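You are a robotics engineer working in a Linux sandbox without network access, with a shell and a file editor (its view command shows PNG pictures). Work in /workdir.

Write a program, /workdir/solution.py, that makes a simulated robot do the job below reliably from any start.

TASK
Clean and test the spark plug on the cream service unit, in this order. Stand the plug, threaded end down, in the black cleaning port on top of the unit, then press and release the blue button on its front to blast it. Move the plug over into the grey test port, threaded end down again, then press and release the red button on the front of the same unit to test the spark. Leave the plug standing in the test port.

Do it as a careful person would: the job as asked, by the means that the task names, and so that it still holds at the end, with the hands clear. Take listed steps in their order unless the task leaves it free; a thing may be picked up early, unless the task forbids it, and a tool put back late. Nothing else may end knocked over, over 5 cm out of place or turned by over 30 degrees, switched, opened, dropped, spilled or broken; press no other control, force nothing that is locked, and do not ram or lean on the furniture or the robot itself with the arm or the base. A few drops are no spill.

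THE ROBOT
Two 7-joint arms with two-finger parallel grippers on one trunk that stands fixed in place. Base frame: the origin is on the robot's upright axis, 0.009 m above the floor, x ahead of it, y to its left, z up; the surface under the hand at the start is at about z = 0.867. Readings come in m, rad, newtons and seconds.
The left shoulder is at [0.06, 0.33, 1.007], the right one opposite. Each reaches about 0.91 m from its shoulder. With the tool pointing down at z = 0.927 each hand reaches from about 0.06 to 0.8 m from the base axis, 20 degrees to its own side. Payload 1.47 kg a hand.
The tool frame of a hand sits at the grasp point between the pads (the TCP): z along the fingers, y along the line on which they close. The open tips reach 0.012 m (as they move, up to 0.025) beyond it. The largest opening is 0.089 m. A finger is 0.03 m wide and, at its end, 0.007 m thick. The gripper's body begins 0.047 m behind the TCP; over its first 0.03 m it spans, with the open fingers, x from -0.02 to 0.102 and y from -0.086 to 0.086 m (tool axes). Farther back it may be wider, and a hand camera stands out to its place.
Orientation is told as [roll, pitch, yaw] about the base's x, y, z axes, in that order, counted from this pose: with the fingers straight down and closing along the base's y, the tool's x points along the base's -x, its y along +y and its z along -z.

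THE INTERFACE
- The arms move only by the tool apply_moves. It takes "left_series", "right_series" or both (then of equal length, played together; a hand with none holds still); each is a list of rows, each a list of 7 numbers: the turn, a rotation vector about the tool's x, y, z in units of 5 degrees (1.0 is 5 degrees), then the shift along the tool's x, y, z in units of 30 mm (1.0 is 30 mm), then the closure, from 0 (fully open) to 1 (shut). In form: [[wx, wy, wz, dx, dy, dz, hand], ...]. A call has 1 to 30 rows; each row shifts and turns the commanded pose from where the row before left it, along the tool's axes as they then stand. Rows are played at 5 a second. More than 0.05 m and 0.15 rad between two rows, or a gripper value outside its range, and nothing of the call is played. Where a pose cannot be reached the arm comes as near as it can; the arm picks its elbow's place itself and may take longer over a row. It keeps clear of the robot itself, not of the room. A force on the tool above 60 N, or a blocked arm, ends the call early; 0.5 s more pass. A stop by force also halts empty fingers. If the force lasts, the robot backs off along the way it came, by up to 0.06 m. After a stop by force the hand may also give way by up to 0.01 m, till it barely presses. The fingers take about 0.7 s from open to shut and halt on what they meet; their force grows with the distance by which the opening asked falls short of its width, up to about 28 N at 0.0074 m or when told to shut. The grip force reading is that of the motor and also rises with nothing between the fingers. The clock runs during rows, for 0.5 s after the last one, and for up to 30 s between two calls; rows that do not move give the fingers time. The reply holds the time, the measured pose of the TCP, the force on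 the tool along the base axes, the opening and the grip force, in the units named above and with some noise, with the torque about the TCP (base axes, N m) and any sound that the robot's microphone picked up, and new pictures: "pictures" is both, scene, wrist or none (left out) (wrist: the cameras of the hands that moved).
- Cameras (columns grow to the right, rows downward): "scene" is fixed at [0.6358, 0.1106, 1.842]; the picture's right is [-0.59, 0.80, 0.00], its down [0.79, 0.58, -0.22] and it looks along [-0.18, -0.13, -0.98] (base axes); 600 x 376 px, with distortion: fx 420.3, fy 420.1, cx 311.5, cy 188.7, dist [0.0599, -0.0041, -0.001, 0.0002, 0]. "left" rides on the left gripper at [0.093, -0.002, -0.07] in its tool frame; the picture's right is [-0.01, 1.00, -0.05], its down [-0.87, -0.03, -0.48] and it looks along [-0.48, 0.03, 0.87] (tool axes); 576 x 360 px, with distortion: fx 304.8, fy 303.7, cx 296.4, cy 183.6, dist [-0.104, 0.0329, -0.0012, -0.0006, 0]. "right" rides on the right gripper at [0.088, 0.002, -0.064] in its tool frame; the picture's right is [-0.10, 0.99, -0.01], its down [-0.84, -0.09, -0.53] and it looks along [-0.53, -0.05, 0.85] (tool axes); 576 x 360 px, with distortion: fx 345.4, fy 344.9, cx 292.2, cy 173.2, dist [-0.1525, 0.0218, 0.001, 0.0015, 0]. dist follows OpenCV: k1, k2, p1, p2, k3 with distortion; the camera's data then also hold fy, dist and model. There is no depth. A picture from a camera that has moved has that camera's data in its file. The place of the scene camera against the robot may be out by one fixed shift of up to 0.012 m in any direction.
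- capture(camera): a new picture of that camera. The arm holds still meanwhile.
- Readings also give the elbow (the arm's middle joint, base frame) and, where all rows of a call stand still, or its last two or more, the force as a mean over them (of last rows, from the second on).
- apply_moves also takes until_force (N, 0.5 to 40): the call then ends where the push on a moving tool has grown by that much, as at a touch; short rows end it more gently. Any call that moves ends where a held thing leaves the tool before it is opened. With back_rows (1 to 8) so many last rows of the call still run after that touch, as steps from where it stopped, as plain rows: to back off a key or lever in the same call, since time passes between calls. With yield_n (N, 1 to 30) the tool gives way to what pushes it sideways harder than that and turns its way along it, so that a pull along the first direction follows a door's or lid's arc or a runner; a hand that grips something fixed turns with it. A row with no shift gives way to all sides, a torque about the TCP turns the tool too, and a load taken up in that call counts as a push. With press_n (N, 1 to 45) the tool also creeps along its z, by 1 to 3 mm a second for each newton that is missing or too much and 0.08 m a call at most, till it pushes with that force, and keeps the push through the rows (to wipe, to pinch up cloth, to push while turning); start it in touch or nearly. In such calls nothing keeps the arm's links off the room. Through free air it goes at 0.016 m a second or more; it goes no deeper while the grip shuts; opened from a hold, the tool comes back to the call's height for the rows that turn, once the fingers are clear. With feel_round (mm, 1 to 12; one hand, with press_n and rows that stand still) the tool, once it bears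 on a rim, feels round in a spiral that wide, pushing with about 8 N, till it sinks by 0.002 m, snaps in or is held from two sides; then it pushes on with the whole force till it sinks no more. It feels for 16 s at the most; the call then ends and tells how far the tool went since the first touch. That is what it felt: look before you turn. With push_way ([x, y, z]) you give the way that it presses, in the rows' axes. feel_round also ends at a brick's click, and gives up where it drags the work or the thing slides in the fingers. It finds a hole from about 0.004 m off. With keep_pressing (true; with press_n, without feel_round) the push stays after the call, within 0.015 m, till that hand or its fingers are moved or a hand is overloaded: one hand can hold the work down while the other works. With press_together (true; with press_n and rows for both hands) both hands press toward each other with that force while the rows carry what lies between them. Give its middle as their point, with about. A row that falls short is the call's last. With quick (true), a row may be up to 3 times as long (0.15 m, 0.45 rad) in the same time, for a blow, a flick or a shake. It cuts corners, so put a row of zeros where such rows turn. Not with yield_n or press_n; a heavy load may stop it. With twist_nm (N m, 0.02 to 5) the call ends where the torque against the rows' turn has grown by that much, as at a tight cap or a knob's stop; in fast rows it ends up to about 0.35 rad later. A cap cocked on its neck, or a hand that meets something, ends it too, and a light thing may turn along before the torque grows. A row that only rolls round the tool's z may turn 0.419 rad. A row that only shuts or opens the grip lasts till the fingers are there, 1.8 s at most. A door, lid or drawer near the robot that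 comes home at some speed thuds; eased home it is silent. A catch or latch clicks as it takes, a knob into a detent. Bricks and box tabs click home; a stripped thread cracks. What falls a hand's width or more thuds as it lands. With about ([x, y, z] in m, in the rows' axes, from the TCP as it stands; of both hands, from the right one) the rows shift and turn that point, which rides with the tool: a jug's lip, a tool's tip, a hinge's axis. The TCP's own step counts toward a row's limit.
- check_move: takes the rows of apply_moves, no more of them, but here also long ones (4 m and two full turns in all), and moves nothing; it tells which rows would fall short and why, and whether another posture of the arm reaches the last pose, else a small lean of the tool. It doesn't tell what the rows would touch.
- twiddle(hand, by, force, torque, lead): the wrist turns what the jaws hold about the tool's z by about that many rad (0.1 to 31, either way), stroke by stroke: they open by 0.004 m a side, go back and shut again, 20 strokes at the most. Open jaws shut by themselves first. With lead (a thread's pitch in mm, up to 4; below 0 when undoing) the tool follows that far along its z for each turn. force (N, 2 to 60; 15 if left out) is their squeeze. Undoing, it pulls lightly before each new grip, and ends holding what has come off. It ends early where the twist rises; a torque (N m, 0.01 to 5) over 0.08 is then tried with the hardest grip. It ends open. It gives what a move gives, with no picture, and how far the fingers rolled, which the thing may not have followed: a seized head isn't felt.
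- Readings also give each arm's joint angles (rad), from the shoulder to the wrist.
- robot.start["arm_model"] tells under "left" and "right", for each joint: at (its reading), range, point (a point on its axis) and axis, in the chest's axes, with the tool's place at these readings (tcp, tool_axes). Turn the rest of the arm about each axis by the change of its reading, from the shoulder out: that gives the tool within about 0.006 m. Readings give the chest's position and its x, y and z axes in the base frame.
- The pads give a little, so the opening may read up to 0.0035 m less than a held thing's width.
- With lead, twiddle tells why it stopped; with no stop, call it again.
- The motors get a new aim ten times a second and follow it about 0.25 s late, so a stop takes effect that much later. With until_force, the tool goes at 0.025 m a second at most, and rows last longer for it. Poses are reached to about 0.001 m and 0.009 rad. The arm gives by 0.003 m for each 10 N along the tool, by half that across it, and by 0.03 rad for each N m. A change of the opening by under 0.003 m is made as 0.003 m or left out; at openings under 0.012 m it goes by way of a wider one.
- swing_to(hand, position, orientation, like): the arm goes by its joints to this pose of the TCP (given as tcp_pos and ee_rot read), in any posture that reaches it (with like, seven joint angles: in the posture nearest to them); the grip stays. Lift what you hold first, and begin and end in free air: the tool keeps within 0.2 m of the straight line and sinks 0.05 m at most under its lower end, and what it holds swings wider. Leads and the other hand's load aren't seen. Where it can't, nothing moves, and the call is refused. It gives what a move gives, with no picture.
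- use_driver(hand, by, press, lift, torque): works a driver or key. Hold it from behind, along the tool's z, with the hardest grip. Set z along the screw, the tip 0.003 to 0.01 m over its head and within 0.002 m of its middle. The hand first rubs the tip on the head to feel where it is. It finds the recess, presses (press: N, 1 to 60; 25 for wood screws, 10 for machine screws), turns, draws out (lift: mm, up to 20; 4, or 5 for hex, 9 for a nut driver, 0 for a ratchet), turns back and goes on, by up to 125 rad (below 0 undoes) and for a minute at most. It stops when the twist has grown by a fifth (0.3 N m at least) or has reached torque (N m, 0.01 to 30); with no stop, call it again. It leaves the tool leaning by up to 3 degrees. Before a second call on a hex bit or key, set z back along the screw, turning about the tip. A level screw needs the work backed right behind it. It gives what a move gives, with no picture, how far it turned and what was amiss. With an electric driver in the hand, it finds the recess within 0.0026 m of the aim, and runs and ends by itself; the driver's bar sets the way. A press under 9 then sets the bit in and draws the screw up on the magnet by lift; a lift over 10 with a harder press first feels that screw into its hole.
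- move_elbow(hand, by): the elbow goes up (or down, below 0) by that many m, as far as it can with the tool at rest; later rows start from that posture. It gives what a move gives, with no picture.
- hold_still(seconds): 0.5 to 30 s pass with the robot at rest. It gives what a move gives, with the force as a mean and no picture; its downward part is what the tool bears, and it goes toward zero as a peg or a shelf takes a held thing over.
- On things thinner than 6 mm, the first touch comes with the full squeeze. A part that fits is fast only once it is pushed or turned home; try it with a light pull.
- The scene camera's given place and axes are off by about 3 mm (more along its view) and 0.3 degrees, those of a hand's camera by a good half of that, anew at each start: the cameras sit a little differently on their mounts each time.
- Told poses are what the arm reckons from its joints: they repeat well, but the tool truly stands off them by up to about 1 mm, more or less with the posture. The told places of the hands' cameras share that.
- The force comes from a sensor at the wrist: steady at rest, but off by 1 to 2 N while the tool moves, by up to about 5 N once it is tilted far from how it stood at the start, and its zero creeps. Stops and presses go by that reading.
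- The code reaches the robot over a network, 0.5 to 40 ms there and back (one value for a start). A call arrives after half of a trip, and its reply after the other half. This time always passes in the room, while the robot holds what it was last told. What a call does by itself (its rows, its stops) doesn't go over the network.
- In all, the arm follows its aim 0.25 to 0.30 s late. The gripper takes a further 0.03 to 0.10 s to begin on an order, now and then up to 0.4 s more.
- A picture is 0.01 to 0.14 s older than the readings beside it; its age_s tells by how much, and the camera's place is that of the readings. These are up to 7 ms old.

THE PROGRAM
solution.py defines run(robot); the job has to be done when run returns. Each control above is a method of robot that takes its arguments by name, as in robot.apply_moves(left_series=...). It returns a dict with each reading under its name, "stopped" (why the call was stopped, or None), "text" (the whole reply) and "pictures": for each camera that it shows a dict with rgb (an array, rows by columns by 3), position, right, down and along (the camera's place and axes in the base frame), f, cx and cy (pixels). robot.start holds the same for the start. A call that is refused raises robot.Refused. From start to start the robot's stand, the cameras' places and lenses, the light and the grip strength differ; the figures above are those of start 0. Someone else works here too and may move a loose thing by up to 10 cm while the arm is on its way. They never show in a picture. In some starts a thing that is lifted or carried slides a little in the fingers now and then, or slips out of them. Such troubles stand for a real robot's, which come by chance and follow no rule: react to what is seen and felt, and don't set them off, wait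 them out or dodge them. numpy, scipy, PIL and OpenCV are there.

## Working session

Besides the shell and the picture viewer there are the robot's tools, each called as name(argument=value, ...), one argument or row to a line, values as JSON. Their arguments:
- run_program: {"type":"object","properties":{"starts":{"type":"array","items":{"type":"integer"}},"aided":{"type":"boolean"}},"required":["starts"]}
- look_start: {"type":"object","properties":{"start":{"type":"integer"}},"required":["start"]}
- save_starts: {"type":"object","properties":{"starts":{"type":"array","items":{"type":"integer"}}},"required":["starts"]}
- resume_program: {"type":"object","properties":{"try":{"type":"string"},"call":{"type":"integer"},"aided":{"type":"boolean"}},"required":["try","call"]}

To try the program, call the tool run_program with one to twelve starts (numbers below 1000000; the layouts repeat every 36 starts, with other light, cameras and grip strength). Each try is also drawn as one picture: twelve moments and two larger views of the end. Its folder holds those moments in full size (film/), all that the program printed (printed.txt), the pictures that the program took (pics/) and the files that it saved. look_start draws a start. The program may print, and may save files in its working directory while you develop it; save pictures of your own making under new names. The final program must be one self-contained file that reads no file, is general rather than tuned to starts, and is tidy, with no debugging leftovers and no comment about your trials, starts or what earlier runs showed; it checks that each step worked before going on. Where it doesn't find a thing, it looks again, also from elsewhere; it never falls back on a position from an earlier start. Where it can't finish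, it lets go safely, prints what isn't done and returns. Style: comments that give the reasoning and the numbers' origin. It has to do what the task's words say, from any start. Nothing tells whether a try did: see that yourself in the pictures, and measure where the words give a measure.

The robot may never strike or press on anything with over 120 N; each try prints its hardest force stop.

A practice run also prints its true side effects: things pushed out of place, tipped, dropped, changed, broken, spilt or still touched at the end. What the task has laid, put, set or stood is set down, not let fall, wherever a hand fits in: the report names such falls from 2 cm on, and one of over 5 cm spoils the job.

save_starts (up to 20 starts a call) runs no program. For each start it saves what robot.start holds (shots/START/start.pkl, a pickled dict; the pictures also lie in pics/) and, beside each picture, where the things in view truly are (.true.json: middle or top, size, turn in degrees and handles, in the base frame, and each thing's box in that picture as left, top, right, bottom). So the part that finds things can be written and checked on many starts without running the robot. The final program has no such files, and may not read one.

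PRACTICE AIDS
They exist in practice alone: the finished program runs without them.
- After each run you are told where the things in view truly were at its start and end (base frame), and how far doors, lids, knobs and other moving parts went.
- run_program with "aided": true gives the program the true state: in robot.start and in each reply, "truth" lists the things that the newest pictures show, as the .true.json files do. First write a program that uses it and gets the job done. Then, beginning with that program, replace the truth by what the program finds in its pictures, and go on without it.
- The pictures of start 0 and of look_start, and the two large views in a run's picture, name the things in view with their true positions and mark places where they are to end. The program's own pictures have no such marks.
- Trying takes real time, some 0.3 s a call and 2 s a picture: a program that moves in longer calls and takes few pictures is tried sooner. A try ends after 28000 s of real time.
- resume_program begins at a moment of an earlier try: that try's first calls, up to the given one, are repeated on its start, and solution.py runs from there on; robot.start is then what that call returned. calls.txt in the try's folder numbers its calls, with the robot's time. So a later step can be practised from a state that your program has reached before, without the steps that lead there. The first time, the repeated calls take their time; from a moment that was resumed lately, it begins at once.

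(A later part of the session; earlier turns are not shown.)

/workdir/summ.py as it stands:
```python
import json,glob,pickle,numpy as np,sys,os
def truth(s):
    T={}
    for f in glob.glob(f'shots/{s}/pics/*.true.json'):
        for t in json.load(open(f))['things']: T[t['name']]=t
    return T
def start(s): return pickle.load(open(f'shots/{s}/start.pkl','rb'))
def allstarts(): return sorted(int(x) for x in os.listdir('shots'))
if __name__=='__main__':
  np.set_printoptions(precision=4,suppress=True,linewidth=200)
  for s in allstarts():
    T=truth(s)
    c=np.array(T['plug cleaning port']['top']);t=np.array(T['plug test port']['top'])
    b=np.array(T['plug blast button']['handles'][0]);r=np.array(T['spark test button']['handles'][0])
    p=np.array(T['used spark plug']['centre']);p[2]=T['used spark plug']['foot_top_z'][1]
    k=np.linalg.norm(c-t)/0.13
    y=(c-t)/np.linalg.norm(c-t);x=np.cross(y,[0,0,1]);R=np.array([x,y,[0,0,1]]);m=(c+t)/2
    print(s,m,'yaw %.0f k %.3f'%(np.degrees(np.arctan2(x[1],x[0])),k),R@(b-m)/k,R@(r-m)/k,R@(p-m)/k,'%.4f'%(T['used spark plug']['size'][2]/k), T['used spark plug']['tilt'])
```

View /workdir/pics/scenes0.png

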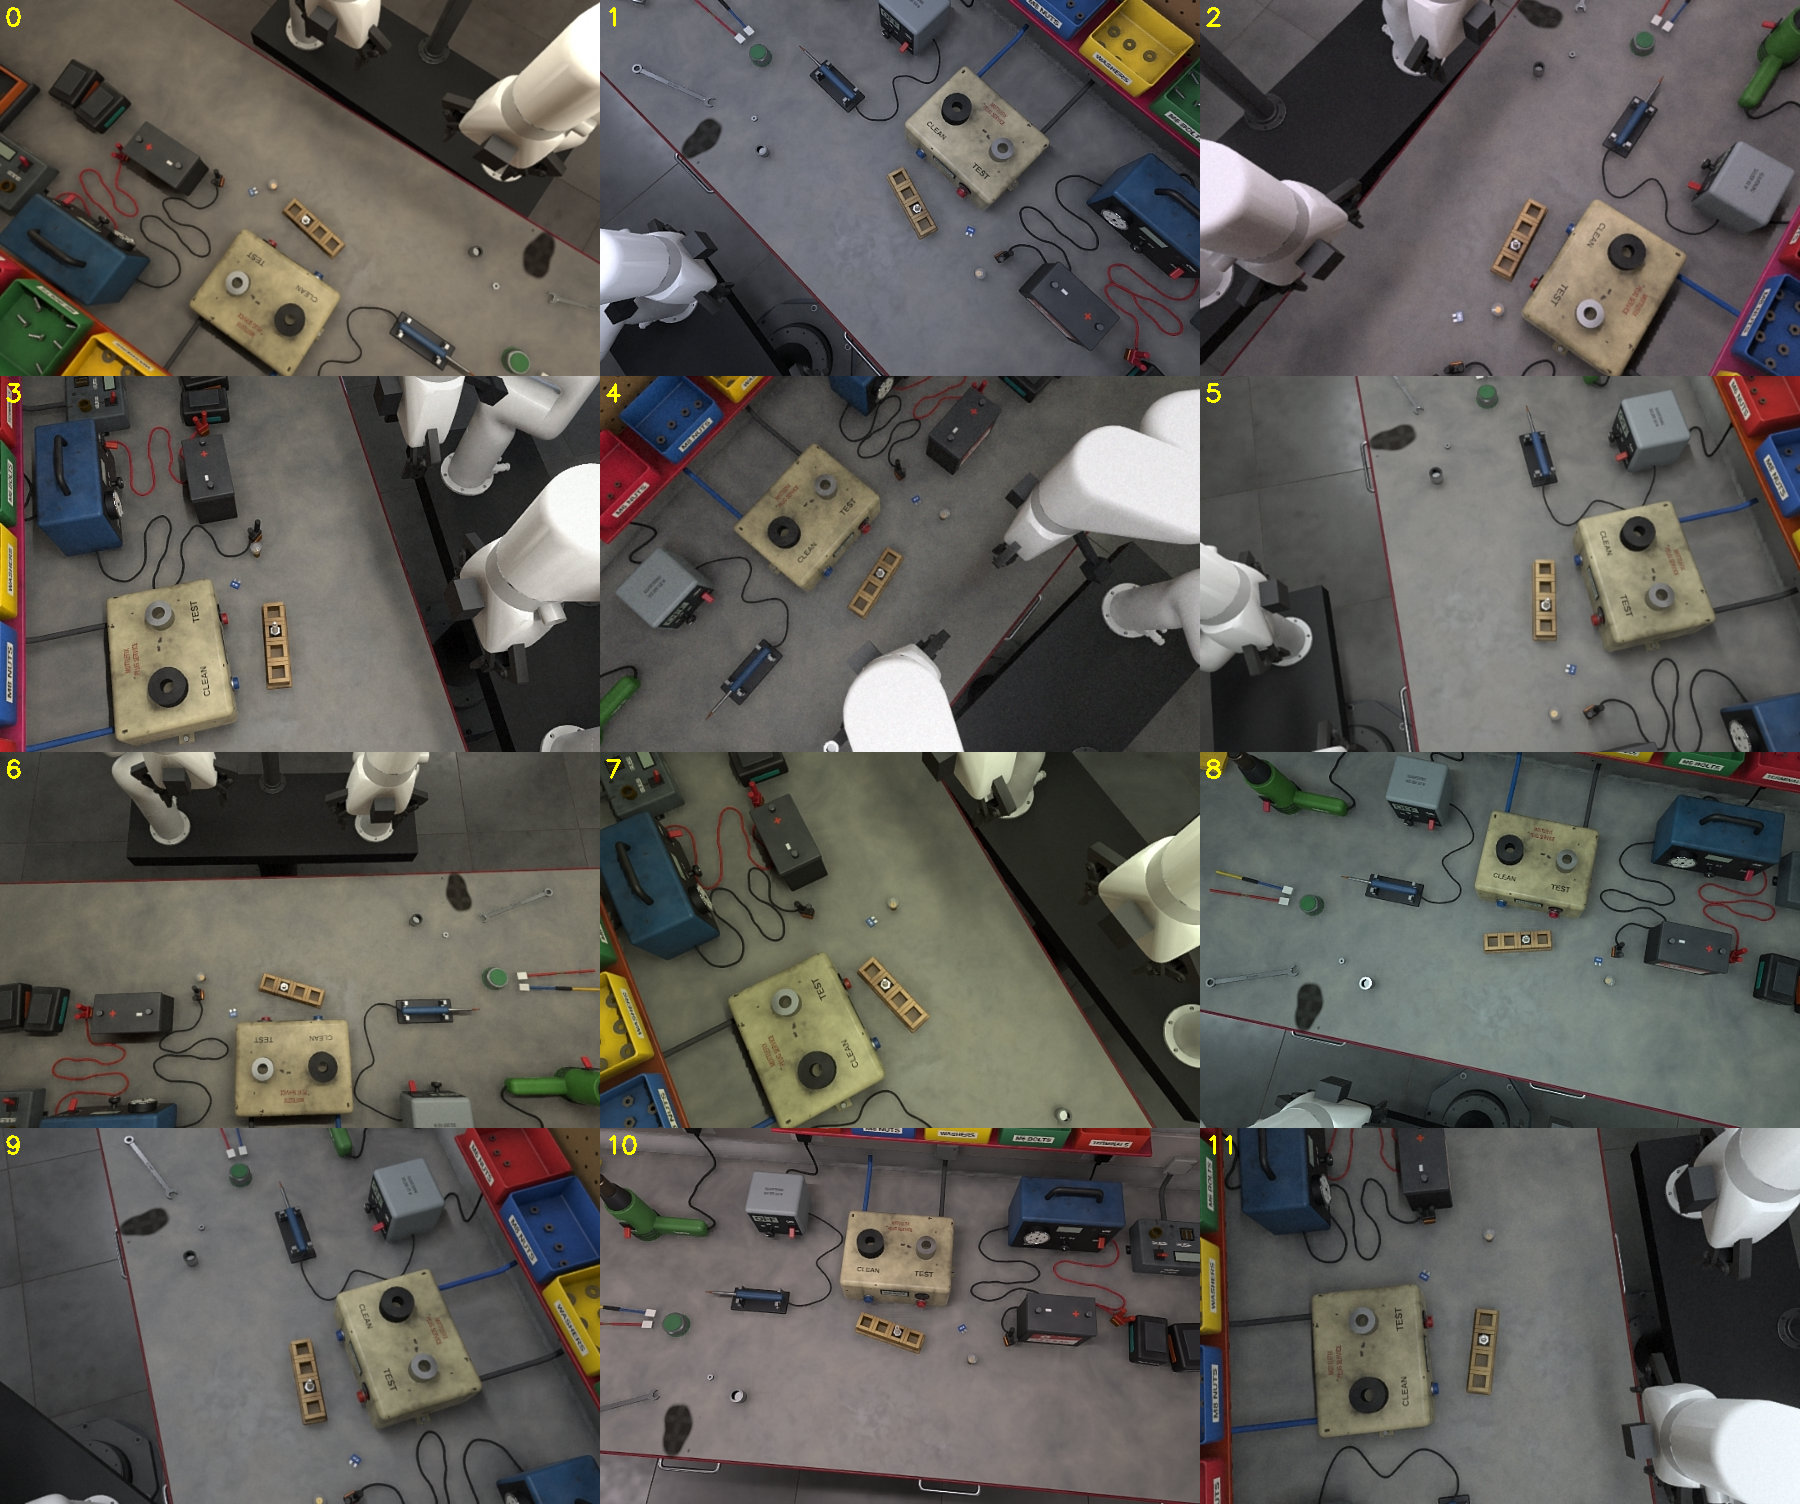

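```bash
cd /workdir; python3 - <<'E'
from summ import *
import cv2
ims=[]
for s in [1,5,9,19,14,21]:
    for c in ['left','right']:
        ims.append(cv2.putText(start(s)['pictures'][c]['rgb'].copy(),f'{s}{c}',(5,25),0,0.8,(255,255,0),2))
cv2.imwrite(f'pics/hands.png',np.vstack([np.hstack(ims[i*3:i*3+3]) for i in range(4)])[:,:,::-1])
from scipy.spatial.transform import Rotation as Ro
np.set_printoptions(precision=3,suppress=True,linewidth=200)
for s in allstarts():
    st=start(s)
    o=f'{s} '
    for c in ['left','right']:
        p=st['pictures'][c]
        R=Ro.from_euler('xyz',st[c+'_ee_rot']).as_matrix()@np.diag([-1,1,-1])
        o+=f"{R.T@(p['position']-st[c+'_tcp_pos'])} {R.T@p['along']} f{p['f']:.0f} | "
    p=st['pictures']['scene']
    print(o,p['f'],st['chest position'],st['arm_model']['left']['point'][0])
E
```

```text
0 [ 0.093 -0.001 -0.071] [-0.485  0.034  0.874] f305 | [ 0.088  0.002 -0.063] [-0.526 -0.046  0.849] f345 |  420.3 [0.0001, 0.0, 1.007] [0.06, 0.33, 0.0]
1 [ 0.087  0.006 -0.066] [-0.537  0.042  0.843] f336 | [ 0.085  0.002 -0.066] [-0.446  0.001  0.895] f310 |  427.6 [-0.0, 0.0, 1.0071] [0.06, 0.33, 0.0]
2 [ 0.081 -0.    -0.064] [-0.522  0.006  0.853] f333 | [ 0.082  0.003 -0.064] [-0.583 -0.053  0.811] f359 |  513.3 [-0.0001, -0.0001, 1.007] [0.06, 0.33, 0.0]
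3 [ 0.083  0.007 -0.07 ] [-0.473  0.025  0.881] f328 | [ 0.083 -0.    -0.064] [-0.486  0.059  0.872] f327 |  508.3 [0.0001, 0.0001, 1.0071] [0.06, 0.33, 0.0]
4 [ 0.084 -0.004 -0.066] [-0.446 -0.064  0.893] f287 | [ 0.085 -0.002 -0.069] [-0.573  0.008  0.82 ] f349 |  457.4 [0.0, -0.0002, 1.007] [0.06, 0.33, 0.0]
5 [ 0.088  0.    -0.069] [-0.576  0.058  0.815] f312 | [ 0.085 -0.004 -0.069] [-0.483 -0.036  0.875] f342 |  498.2 [-0.0, -0.0001, 1.007] [0.06, 0.33, 0.0]
6 [ 0.085 -0.002 -0.065] [-0.46   0.036  0.887] f317 | [ 0.086 -0.005 -0.069] [-0.555  0.01   0.832] f303 |  382.8 [-0.0, -0.0, 1.0069] [0.06, 0.33, 0.0]
7 [ 0.085 -0.001 -0.069] [-0.457 -0.053  0.888] f296 | [ 0.092  0.003 -0.066] [-0.456 -0.053  0.888] f286 |  508.3 [-0.0001, 0.0, 1.0069] [0.06, 0.33, 0.0]
8 [ 0.09   0.006 -0.068] [-0.516  0.024  0.857] f344 | [ 0.089  0.005 -0.066] [-0.476  0.05   0.878] f357 |  404.1 [-0.0002, -0.0001, 1.0069] [0.06, 0.33, 0.0]
9 [ 0.089  0.004 -0.068] [-0.535 -0.05   0.843] f300 | [ 0.09   0.003 -0.069] [-0.496 -0.008  0.868] f321 |  498.2 [0.0, 0.0, 1.007] [0.06, 0.33, 0.0]
10 [ 0.087  0.003 -0.065] [-0.559  0.004  0.829] f347 | [ 0.088 -0.001 -0.068] [-0.494 -0.039  0.869] f334 |  428.4 [-0.0001, 0.0, 1.007] [0.06, 0.33, 0.0]
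11 [ 0.093  0.007 -0.068] [-0.516  0.068  0.854] f321 | [ 0.083  0.006 -0.066] [-0.542  0.024  0.84 ] f318 |  518.5 [-0.0, 0.0001, 1.0071] [0.06, 0.33, 0.0]
12 [ 0.091  0.005 -0.066] [-0.465  0.031  0.885] f335 | [ 0.091 -0.006 -0.069] [-0.551 -0.001  0.835] f318 |  375.0 [0.0, 0.0, 1.007] [0.06, 0.33, 0.0]
13 [ 0.087 -0.002 -0.07 ] [-0.508  0.028  0.861] f308 | [ 0.093 -0.002 -0.069] [-0.565 -0.046  0.824] f303 |  523.7 [0.0001, 0.0, 1.007] [0.06, 0.33, 0.0]
14 [ 0.086  0.004 -0.066] [-0.544 -0.043  0.838] f343 | [ 0.083  0.    -0.065] [-0.523  0.008  0.853] f356 |  391.6 [-0.0, 0.0001, 1.007] [0.06, 0.33, 0.0]
15 [ 0.086  0.005 -0.066] [-0.489  0.015  0.872] f318 | [ 0.087 -0.002 -0.066] [-0.446  0.06   0.893] f365 |  444.8 [0.0001, 0.0001, 1.007] [0.06, 0.33, 0.0]
16 [ 0.084  0.004 -0.069] [-0.508 -0.063  0.859] f372 | [ 0.089  0.002 -0.065] [-0.45   0.029  0.892] f319 |  470.2 [-0.0001, 0.0, 1.007] [0.06, 0.33, 0.0]
17 [ 0.081 -0.004 -0.065] [-0.491 -0.033  0.871] f355 | [ 0.091 -0.005 -0.064] [-0.505  0.022  0.863] f318 |  459.5 [-0.0002, 0.0001, 1.0071] [0.06, 0.33, 0.0]
18 [ 0.091  0.006 -0.069] [-0.571 -0.055  0.819] f334 | [ 0.088  0.003 -0.068] [-0.574  0.017  0.818] f334 |  421.6 [0.0001, -0.0003, 1.0069] [0.06, 0.33, 0.0]
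19 [ 0.089 -0.005 -0.069] [-0.583  0.069  0.81 ] f351 | [ 0.086  0.    -0.068] [-0.562  0.036  0.827] f319 |  503.2 [0.0002, -0.0, 1.0071] [0.06, 0.33, 0.0]
20 [ 0.09  -0.002 -0.069] [-0.533  0.063  0.844] f352 | [ 0.088  0.003 -0.067] [-0.56  -0.038  0.827] f355 |  407.7 [0.0001, -0.0001, 1.0069] [0.06, 0.33, 0.0]
21 [ 0.087  0.004 -0.069] [-0.505 -0.018  0.863] f332 | [ 0.086 -0.003 -0.068] [-0.482 -0.061  0.874] f372 |  460.0 [0.0001, -0.0001, 1.007] [0.06, 0.33, 0.0]
22 [ 0.087 -0.002 -0.07 ] [-0.556 -0.056  0.829] f360 | [ 0.083  0.005 -0.063] [-0.47  -0.002  0.883] f288 |  460.3 [0.0001, 0.0, 1.0072] [0.06, 0.33, 0.0]
23 [ 0.086  0.007 -0.069] [-0.511  0.012  0.86 ] f328 | [ 0.09   0.006 -0.063] [-0.448  0.021  0.894] f308 |  503.2 [-0.0, -0.0, 1.007] [0.06, 0.33, 0.0]
```

View /workdir/pics/hands.png

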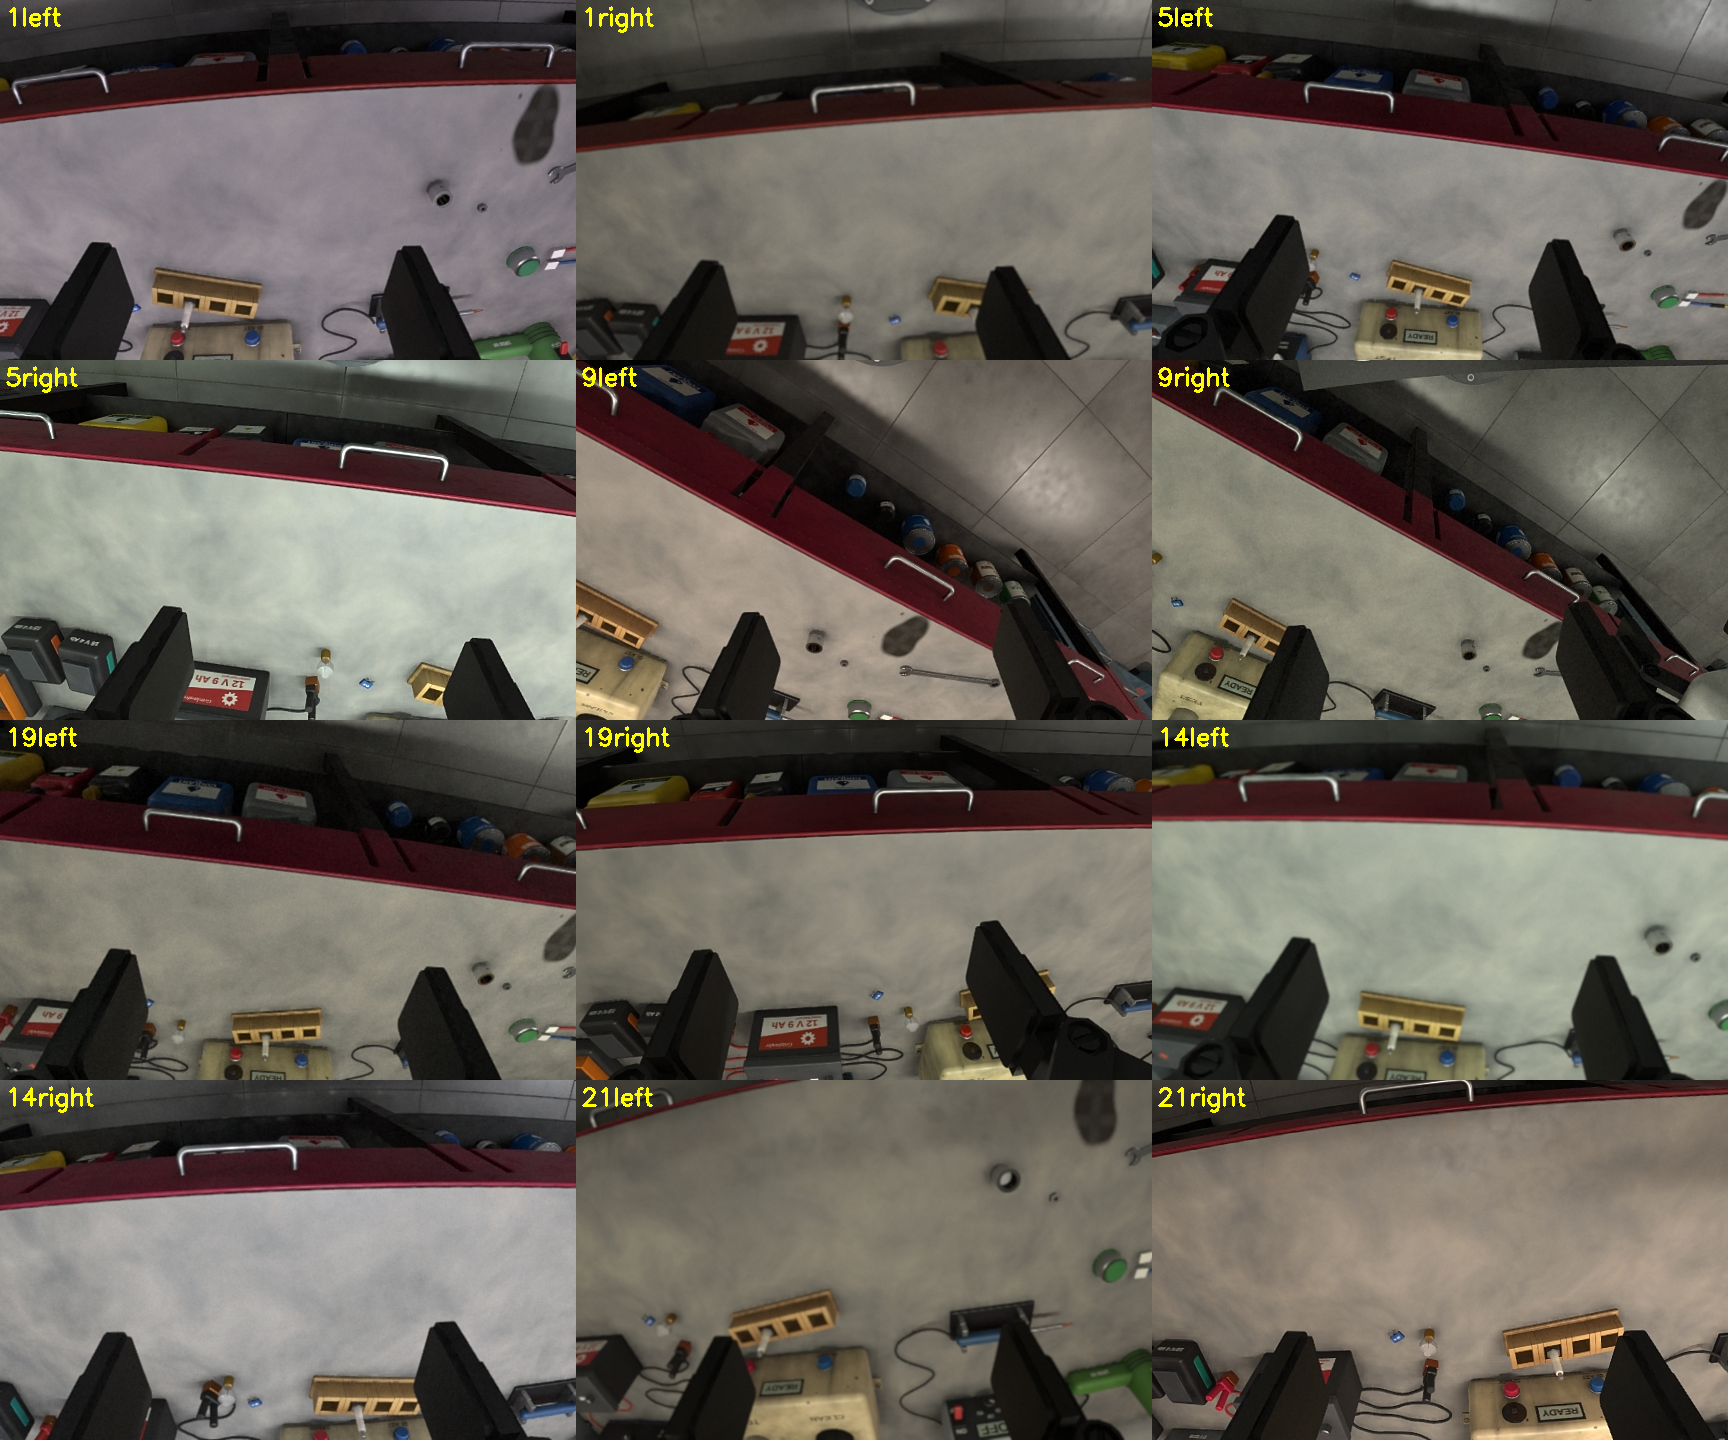

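View /workdir/pics/scenes1.png

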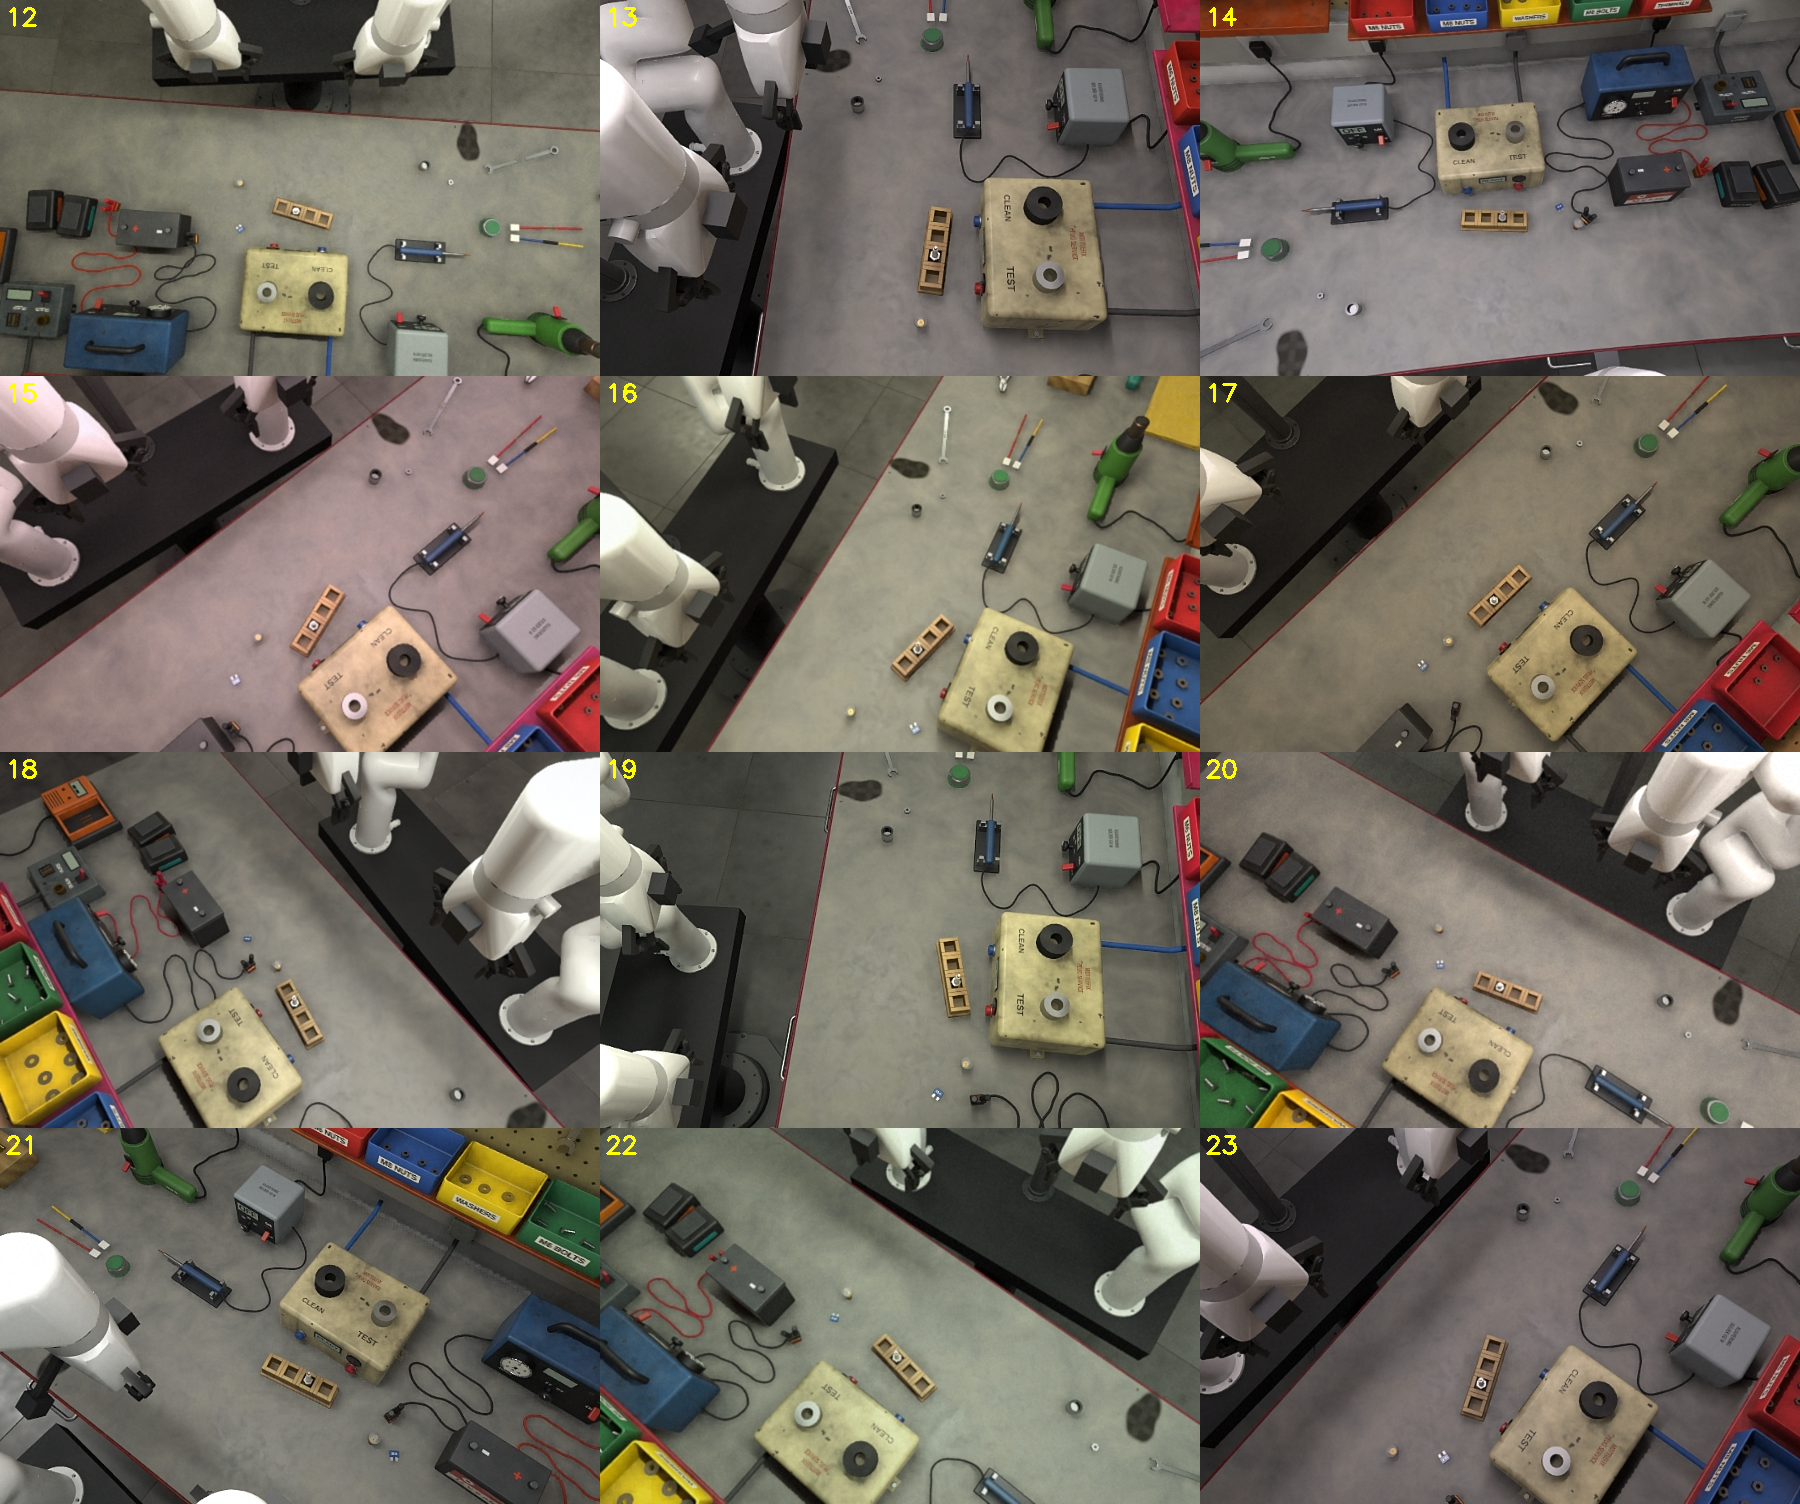

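```bash
cd /workdir; mkdir -p dev; cat > dev/lib0.py <<'E'
import numpy as np, cv2, pickle
from scipy.spatial.transform import Rotation as Rot
np.set_printoptions(precision=4,suppress=True,linewidth=200)
UP=np.array([0,0,1.]); DOWN=np.diag([-1.,1,-1])
def unit(v): v=np.asarray(v,float); return v/np.linalg.norm(v)
def aim(yaw,pitch,roll=0.):
    z=np.array([np.cos(yaw)*np.cos(pitch),np.sin(yaw)*np.cos(pitch),-np.sin(pitch)])
    y=np.array([np.sin(yaw),-np.cos(yaw),0]); x=np.cross(y,z)
    return np.column_stack([x,y,z])@Rot.from_rotvec([0,0,roll]).as_matrix()
class Kin:
    def __init__(s,start,hand):
        m=start['arm_model'][hand]; C=np.array(start['chest axes']).T; o=np.array(start['chest position'])
        s.at=np.array(m['at']); s.lo,s.hi=np.array(m['range']).T
        s.pt=np.array(m['point'])@C.T+o; s.ax=np.array([unit(C@a) for a in m['axis']])
        s.tcp=C@m['tcp']+o; s.R=C@np.array(m['tool_axes']).T; s.shoulder=s.pt[0]
    def fk(s,q):
        R=np.eye(3);t=np.zeros(3);P=[];A=[]
        Rs=Rot.from_rotvec(s.ax*(q-s.at)[:,None]).as_matrix()
        for p,a,Ri in zip(s.pt,s.ax,Rs):
            P.append(R@p+t);A.append(R@a); t=t+R@(p-Ri@p); R=R@Ri
        return R@s.tcp+t,R@s.R,np.array(P),np.array(A)
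    def ik(s,p,R,q0,n=80):
        q=np.array(q0,float)
        for i in range(n):
            pp,RR,P,A=s.fk(q)
            e=np.r_[p-pp,0.3*Rot.from_matrix(R@RR.T).as_rotvec()]
            if np.linalg.norm(e)<1e-4: break
            J=np.vstack([np.cross(A,pp-P).T,0.3*A.T])
            dq=J.T@np.linalg.solve(J@J.T+(1e-5+0.1*e@e)*np.eye(6),e)
            q=np.clip(q+dq,s.lo+0.03,s.hi-0.03)
        return q,np.linalg.norm(e)
class Bot:
    def __init__(s,robot):
        s.r=robot;s.last=robot.start;s.grip={'left':0.,'right':0.};s.shots=[]
        if 'arm_model' in robot.start: s.kin={h:Kin(robot.start,h) for h in s.grip}
    def pose(s,h):
        return np.array(s.last[h+'_tcp_pos']),Rot.from_euler('xyz',s.last[h+'_ee_rot']).as_matrix()@DOWN
    def q(s,h): return np.array(s.last[h+'_joint angles'])
    def note(s,rep):
        s.last={**s.last,**rep};return rep
    def swing(s,h,p,R,like=None):
        kw={} if like is None else {'like':[float(x) for x in like]}
        rep=s.note(s.r.swing_to(hand=h,position=[float(x) for x in p],orientation=Rot.from_matrix(R@DOWN).as_euler('xyz').tolist(),**kw))
        s.rep(h,p,R,'swing');return rep
    def rep(s,h,p,R,w):
        pp,RR=s.pose(h)
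        print(w,h,'t',s.last['clock'],'err',(pp-p)*1000,'%.2f'%np.degrees(Rot.from_matrix(R@RR.T).magnitude()),'F',s.last[h+'_ft_force'],'w',s.last[h+'_width'],s.last[h+'_grasp_force'],'q',s.q(h),s.last['stopped'])
    def move(s,h,p=None,R=None,grip=None,step=0.03,turn=0.12,rest=0,**kw):
        p0,R0=s.pose(h); p=p0 if p is None else np.array(p); R=R0 if R is None else R
        if grip is not None: s.grip[h]=grip
        w=Rot.from_matrix(R0.T@R).as_rotvec()
        n=max(1,int(np.ceil(max(np.linalg.norm(p-p0)/step,np.linalg.norm(w)/turn))))
        rows=[]
        for i in range(n):
            Ri=R0@Rot.from_rotvec(w*i/n).as_matrix()
            rows.append([*(np.degrees(w/n)/5),*(Ri.T@(p-p0)/n/0.03),s.grip[h]])
        rows+=[[0]*6+[s.grip[h]]]*rest
        rows=np.array(rows,float).tolist()
        for i in range(0,len(rows),30):
            rep=s.note(s.r.apply_moves(**{h+'_series':rows[i:i+30]},**kw))
            if rep['stopped']: break
        s.rep(h,p,R,'move');return rep
    def snap(s,c,tag=''):
        rep=s.r.capture(camera=c)
        s.shots.append(dict(tag=tag,cam=c,pic=rep['pictures'][c],truth=rep.get('truth'),state={k:v for k,v in s.last.items() if k not in('pictures','truth')}))
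        return rep
    def save(s): pickle.dump(s.shots,open('shots.pkl','wb'))
def truths(rep):
    t=rep['truth']
    if isinstance(t,dict): t=t.get('things',t)
    return {x['name']:x for x in t}
E
cat > dev/e1.py <<'E'
def run(robot):
    b=Bot(robot)
    try: go(b,robot)
    finally: b.save()
def go(b,robot):
    print(str(robot.start['truth'])[:600])
    T=truths(robot.start)
    top=np.array(T['used spark plug']['centre']);top[2]=T['used spark plug']['foot_top_z'][1]
    c=np.array(T['plug cleaning port']['top']);t=np.array(T['plug test port']['top'])
    h='left';K=b.kin[h]
    yaw=lambda p,K=K:np.arctan2(*(p-K.shoulder)[1::-1])
    pit=np.radians(20)
    R=aim(yaw(top),pit)
    p=top-0.06*R[:,2]+0.12*UP
    q,e=K.ik(p,R,[-yaw(top),0,0,1,0,0,0]);print(q,e)
    rep=b.swing(h,p,R,q);print(rep['text'])
    rep=b.snap(h,'far');print(rep.keys(),rep['text'])
    g=top-0.018*UP-0.008*R[:,2]
    b.move(h,g-0.07*R[:,2]);b.snap(h,'pre')
    b.move(h,g-0.035*R[:,2]);b.snap(h,'pre2')
    K2=b.kin['right'];R2=aim(yaw(top,K2)+0.3,np.radians(5))
    p2=top-0.13*R2[:,2]+0.07*UP
    q,e=K2.ik(p2,R2,[yaw(top,K2),0,0,1,0,0,0]);print(q,e)
    b.swing('right',p2,R2,q)
    b.move(h,g);b.snap(h,'at');b.snap('right','at')
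    rep=b.move(h,grip=1,rest=2);print(rep['text']);b.snap(h,'held')
    b.move(h,g+0.14*UP,step=0.015);b.snap(h,'lift');b.snap('right','lift');b.snap('scene','lift')
    R=aim(yaw(c),pit)
    g=c+(0.078-0.018+0.02)*UP-0.008*R[:,2]
    b.move(h,g-[0.07,0,0],R);b.snap(h,'near port')
    b.move(h,g,R);rep=b.snap(h,'over port');b.snap('right','over')
    print(truths(rep).get('used spark plug'))
    rep=b.move(h,g-0.07*UP,step=0.004,until_force=4);print(rep['text'])
    b.snap(h,'in');rep=b.snap('right','in');print(truths(rep).get('used spark plug'))
    rep=b.move(h,grip=0.5,rest=2);print(rep['text'])
    p,_=b.pose(h)
    b.move(h,p-0.06*R[:,2]);rep=b.snap(h,'back');print(truths(rep).get('used spark plug'))
E
cat dev/lib0.py dev/e1.py > solution.py
python3 - <<'E'
import sys;sys.path.insert(0,'dev')
from lib0 import *
from summ import *
st=start(0)
for h in ['left','right']:
    K=Kin(st,h)
    print(K.fk(np.zeros(7)))
E
```

```text
(array([-0.041 ,  0.3299,  1.8892]), array([[-1.    ,  0.0002,  0.0001],
       [-0.0002, -1.    , -0.    ],
       [ 0.0001, -0.    ,  1.    ]]), array([[ 0.06  ,  0.33  ,  1.007 ],
       [ 0.06  ,  0.33  ,  1.007 ],
       [ 0.06  ,  0.33  ,  1.3   ],
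       [ 0.1126,  0.33  ,  1.2999],
       [ 0.0351,  0.33  ,  1.6424],
       [ 0.0351,  0.33  ,  1.6424],
       [-0.041 ,  0.33  ,  1.7394]]), array([[ 0.    ,  0.    , -1.    ],
       [-0.0003,  1.    ,  0.    ],
       [-0.0001,  0.    , -1.    ],
       [-0.0003,  1.    ,  0.    ],
       [-0.0001,  0.0001, -1.    ],
       [-0.0003,  1.    ,  0.    ],
       [-0.0001,  0.    , -1.    ]]))
(array([-0.0408, -0.33  ,  1.8893]), array([[-1.    ,  0.0004, -0.    ],
       [-0.0004, -1.    , -0.    ],
       [-0.    , -0.    ,  1.    ]]), array([[ 0.0602, -0.33  ,  1.007 ],
       [ 0.0602, -0.33  ,  1.007 ],
       [ 0.0602, -0.33  ,  1.3   ],
       [ 0.1127, -0.33  ,  1.3   ],
       [ 0.0352, -0.33  ,  1.6425],
       [ 0.0352, -0.33  ,  1.6425],
       [-0.0408, -0.33  ,  1.7395]]), array([[ 0.    ,  0.    ,  1.    ],
       [-0.0004,  1.    ,  0.    ],
       [ 0.    ,  0.    ,  1.    ],
       [-0.0004,  1.    ,  0.    ],
       [-0.    , -0.    ,  1.    ],
       [-0.0004,  1.    ,  0.    ],
       [-0.    , -0.    ,  1.    ]]))
```

run_program(
  starts=[0],
  aided=true,
)

```text
start 0: the program ran to its end; ended at 22 s after 27 calls; force stops 0; side effects: none; picture: runs/003_start0/film.png
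truly, at the start (base frame, m): used spark plug middle [0.531, 0.015, 0.914], turned 52.0 degrees; plug cleaning port top [0.715, 0.115, 0.973], turned -88.0 degrees; plug blast button middle [0.612, 0.11, 0.906], slid to -0.0 (shut 0.0, open 0.005); plug test port top [0.721, -0.01, 0.973], turned -88.0 degrees; spark test button middle [0.618, -0.015, 0.902], slid to -0.0 (shut 0.0, open 0.005); tail light bulb middle [0.508, -0.097, 0.89], turned -132.0 degrees; socket middle [0.358, 0.364, 0.88], turned -88.0 degrees; spark plug stand middle [0.532, 0.037, 0.885], turned -96.0 degrees; fuse middle [0.547, -0.131, 0.869], turned -117.0 degrees
truly, at the end (base frame, m): used spark plug middle [0.71, 0.121, 1.01], turned 67.0 degrees; plug cleaning port top [0.715, 0.115, 0.973], turned -88.0 degrees; plug blast button middle [0.612, 0.11, 0.906], slid to -0.0 (shut 0.0, open 0.005); plug test port top [0.721, -0.01, 0.973], turned -88.0 degrees; spark test button middle [0.618, -0.015, 0.902], slid to -0.0 (shut 0.0, open 0.005); tail light bulb middle [0.508, -0.097, 0.89], turned -132.0 degrees; fuse middle [0.547, -0.131, 0.869], turned -117.0 degrees; spark plug stand middle [0.532, 0.037, 0.885], turned -96.0 degrees; black charging clamp middle [0.576, -0.209, 0.898], turned -65.0 degrees; soldering iron lead middle [0.699, 0.257, 0.873]; soldering station switch middle [0.758, 0.322, 0.913], turned to -0.0 degrees (shut 0.0, open 50.0); soldering iron middle [0.587, 0.402, 0.905], turned -88.0 degrees; motorbike battery middle [0.609, -0.319, 0.927], turned -88.0 degrees; soldering heat dial middle [0.756, 0.379, 0.902], turned to 0.0 degrees (shut 0.0, open 120.0); M8 washer middle [0.907, -0.041, 1.151], turned -66.0 degrees; soldering iron rest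 middle [0.589, 0.374, 0.889], turned -88.0 degrees
truly, parts that move: plug blast button slides from 0 (shut) to 5 (open) mm: -0 at the start, -0 to -0 on the way, -0 at the end; spark test button slides from 0 (shut) to 5 (open) mm: -0 at the start, -0 to -0 on the way, -0 at the end; socket drawer slides from 0 (shut) to 400 (open) mm: 0 at the start, 0 to 0 on the way, 0 at the end; soldering station switch turns from 0 (shut) to 50 (open) degrees: -0 at the start, -0 to -0 on the way, -0 at the end; soldering heat dial turns from 0 (shut) to 120 (open) degrees: 0 at the start, 0 to 0 on the way, 0 at the end
 -0.492  0.04 ] stopped in row 4 (left hand): the force on the tool changed by as much as was asked; the commanded pose now lies on the row's line, as far along as the tool got
clock: 19.7
left_tcp_pos: [0.7085, 0.117, 1.0536]
left_ee_rot: [0.01, 1.222, 2.831]
left_ft_force: [0.5, -0.8, 0.3]
left_moment: [0.07, 0.11, 0.1]
left_width: 0.0104
left_grasp_force: 27.4
left_joint angles: [0.339, 0.307, -0.033, 2.105, -0.037, -0.492, 0.04]
left_elbow: [0.191, 0.2858, 1.2702]
right_tcp_pos: [0.4539, -0.0894, 1.0344]
right_ee_rot: [0.005, 1.483, -2.204]
right_ft_force: [0.3, -0.3, -1.2]
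right_moment: [0.18, -0.1, 0.02]
right_width: 0.0887
right_grasp_force: 0.1
right_joint angles: [1.883, -1.435, -1.326, 2.897, 0.318, -0.712, -1.559]
right_elbow: [0.197, -0.5888, 1.0589]
left joints allow a turn about the tool's z of: [6.109, -6.109]
chest position: [0.0001, 0.0, 1.007]
chest axes: [[1.0, 0.0, 0.0], [0.0, 1.0, 0.0], [0.0, 0.0, 1.0]]
stopped in row 4 (left hand): the force on the tool changed by as much as was asked; the commanded pose now lies on the row's line, as far along as the tool got
{'name': 'used spark plug', 'centre': [0.71, 0.116, 1.032], 'size': [0.019, 0.016, 0.078], 'yaw': 72.0, 'tilt': 47, 'foot_top_z': [0.999, 1.065]}
move left t 21.3 err [-1.1 -0.5 -0.3] 0.00 F [0.3, -0.5, 0.4] w 0.0439 0.1 q [ 0.342  0.305 -0.035  2.108 -0.031 -0.494  0.037] None
clock: 21.3
left_tcp_pos: [0.7074, 0.1165, 1.0533]
left_ee_rot: [0.01, 1.222, 2.831]
left_ft_force: [0.3, -0.5, 0.4]
left_mean force: [0.41, -0.55, 0.41]
left_moment: [0.03, 0.06, 0.06]
left_width: 0.0439
left_grasp_force: 0.1
left_joint angles: [0.342, 0.305, -0.035, 2.108, -0.031, -0.494, 0.037]
left_elbow: [0.1908, 0.285, 1.271]
right_tcp_pos: [0.4539, -0.0894, 1.0344]
right_ee_rot: [0.007, 1.484, -2.204]
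right_ft_force: [0.3, -0.3, -1.3]
right_mean force: [0.3, -0.33, -1.25]
right_moment: [0.17, -0.09, 0.03]
right_width: 0.0887
right_grasp_force: 0.1
right_joint angles: [1.883, -1.435, -1.326, 2.897, 0.318, -0.712, -1.559]
right_elbow: [0.197, -0.5888, 1.0589]
left joints allow a turn about the tool's z of: [6.109, -6.109]
chest position: [0.0001, 0.0, 1.007]
chest axes: [[1.0, 0.0, 0.0], [0.0, 1.0, 0.0], [0.0, 0.0, 1.0]]
move left t 22.4 err [0.569  0.7148 0.1788] 0.00 F [0.4, -0.5, 0.1] w 0.0439 0.0 q [ 0.346  0.106 -0.037  2.314 -0.028 -0.499  0.026] None
{'name': 'used spark plug', 'centre': [0.71, 0.121, 1.01], 'size': [0.019, 0.016, 0.078], 'yaw': 67.0, 'tilt': 90, 'foot_top_z': [1.002, 1.018]}
```

```bash
cd /workdir; ls runs/003_start0 runs/003_start0/pics; grep -E "^(move|swing|\{|\[|dict)" runs/003_start0/printed.txt | cut -c1-330; cat runs/003_start0/calls.txt | cut -c1-150 | head; cat > dev/mont.py <<'E'
import sys,pickle,cv2,numpy as np
def mont(ims,out,cols=3):
    H=max(i.shape[0] for i in ims);W=max(i.shape[1] for i in ims)
    ims=[np.pad(i,((0,H-i.shape[0]),(0,W-i.shape[1]),(0,0))) for i in ims]
    while len(ims)%cols: ims.append(ims[0]*0)
    cv2.imwrite(out,np.vstack([np.hstack(ims[i:i+cols]) for i in range(0,len(ims),cols)])[:,:,::-1])
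if __name__=='__main__':
    S=pickle.load(open(sys.argv[1]+'/shots.pkl','rb'))
    idx=[int(x) for x in sys.argv[2:]] or range(len(S))
    mont([cv2.putText(S[i]['pic']['rgb'].copy(),f"{i} {S[i]['cam']} {S[i]['tag']}",(5,18),0,0.6,(255,255,0),2) for i in idx],'pics/m.png')
E
python3 dev/mont.py runs/003_start0
```

```text
runs/003_start0:
calls.txt
film
film.png
pics
printed.txt
shots.pkl
solution.py

runs/003_start0/pics:
000_left.json
000_left.png
000_right.json
000_right.png
000_scene.json
000_scene.png
002_left.json
002_left.png
005_left.json
005_left.png
007_left.json
007_left.png
011_left.json
011_left.png
012_right.json
012_right.png
014_left.json
014_left.png
016_left.json
016_left.png
017_right.json
017_right.png
018_scene.json
018_scene.png
020_left.json
020_left.png
022_left.json
022_left.png
023_right.json
023_right.png
025_left.json
025_left.png
026_right.json
026_right.png
030_left.json
030_left.png
[{'name': 'used spark plug', 'centre': [0.531, 0.015, 0.914], 'size': [0.019, 0.016, 0.078], 'yaw': 52.0, 'tilt': 0, 'foot_top_z': [0.875, 0.953]}, {'name': 'plug cleaning port', 'top': [0.715, 0.115, 0.973], 'size': [0.022, 0.022], 'yaw': -88.0}, {'name': 'plug blast button', 'centre': [0.612, 0.11, 0.906], 'handles': [[0.607, 
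[ 0.5902 -0.3101 -0.0005  2.6941 -0.0001 -0.4641 -0.0002] 5.003925736006609e-08
swing left t 3.6 err [-0.0345 -0.345  -0.1212] 0.12 F [0.7, -0.5, 0.5] w 0.0887 0.0 q [ 0.579 -0.309  0.012  2.691  0.003 -0.461  0.002] None
dict_keys(['stopped', 'text', 'taken', 'truth', 'pictures']) taken
move left t 5.2 err [-0.1749  1.0515 -0.1776] 0.18 F [0.2, -0.4, 0.4] w 0.0887 0.2 q [ 0.569  0.112  0.021  2.812  0.002 -1.002 -0.003] None
move left t 6.2 err [-0.2131 -1.1639  0.1931] 0.16 F [0.5, -0.1, 0.9] w 0.0887 0.1 q [ 0.572  0.229  0.024  2.69   0.01  -0.997 -0.009] None
[ 1.9571 -0.4384 -1.7981  2.7983 -0.8043 -1.015  -0.1332] 4.11593608734007e-07
swing right t 10.0 err [-0.3239 -0.1025 -0.3302] 0.11 F [0.4, -0.6, -0.9] w 0.0887 0.1 q [ 1.885 -1.436 -1.326  2.897  0.318 -0.714 -1.56 ] None
move left t 10.9 err [ 0.3487  0.0207 -0.1362] 0.11 F [0.5, -0.2, 1.1] w 0.0887 0.1 q [ 0.567  0.337  0.024  2.569  0.007 -0.984 -0.01 ] None
move left t 12.8 err [-0.2  0.1 -0.1] 0.04 F [0.6, -0.3, 1.1] w 0.0104 27.8 q [ 0.567  0.337  0.024  2.571  0.007 -0.984 -0.01 ] None
move left t 15.3 err [1.0487 0.2207 0.3638] 0.16 F [0.4, -0.1, -0.3] w 0.0104 28.1 q [ 0.553 -0.103  0.033  2.545 -0.003 -0.518  0.005] None
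move left t 17.2 err [ 0.1425 -0.0447  0.6638] 0.29 F [0.4, -0.7, -0.1] w 0.0104 28.3 q [ 0.447  0.12  -0.056  2.361  0.124 -0.567 -0.077] None
move left t 18.4 err [-0.9575  0.0553  1.2638] 0.56 F [-3.4, 0.3, 3.1] w 0.0104 28.2 q [ 0.339  0.293 -0.033  2.108 -0.037 -0.475  0.042] None
{'name': 'used spark plug', 'centre': [0.709, 0.116, 1.035], 'size': [0.019, 0.016, 0.078], 'yaw': 72.0, 'tilt': 41, 'foot_top_z': [1.0, 1.07]}
move left t 19.7 err [ 0.6425 -0.3447 67.8638] 0.47 F [0.5, -0.8, 0.3] w 0.0104 27.4 q [ 0.339  0.307 -0.033  2.105 -0.037 -0.492  0.04 ] stopped in row 4 (left hand): the force on the tool changed by as much as was asked; the commanded pose now lies on the row's line, as far along as the tool got
{'name': 'used spark plug', 'centre': [0.71, 0.116, 1.032], 'size': [0.019, 0.016, 0.078], 'yaw': 72.0, 'tilt': 47, 'foot_top_z': [0.999, 1.065]}
move left t 21.3 err [-1.1 -0.5 -0.3] 0.00 F [0.3, -0.5, 0.4] w 0.0439 0.1 q [ 0.342  0.305 -0.035  2.108 -0.031 -0.494  0.037] None
move left t 22.4 err [0.569  0.7148 0.1788] 0.00 F [0.4, -0.5, 0.1] w 0.0439 0.0 q [ 0.346  0.106 -0.037  2.314 -0.028 -0.499  0.026] None
{'name': 'used spark plug', 'centre': [0.71, 0.121, 1.01], 'size': [0.019, 0.016, 0.078], 'yaw': 67.0, 'tilt': 90, 'foot_top_z': [1.002, 1.018]}
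1 3.6 s swing_to
2 3.7 s capture
3 5.2 s apply_moves
4 5.3 s capture
5 6.2 s apply_moves
6 6.3 s capture
7 10.0 s swing_to
8 10.9 s apply_moves
9 10.9 s capture
10 11.0 s capture
```

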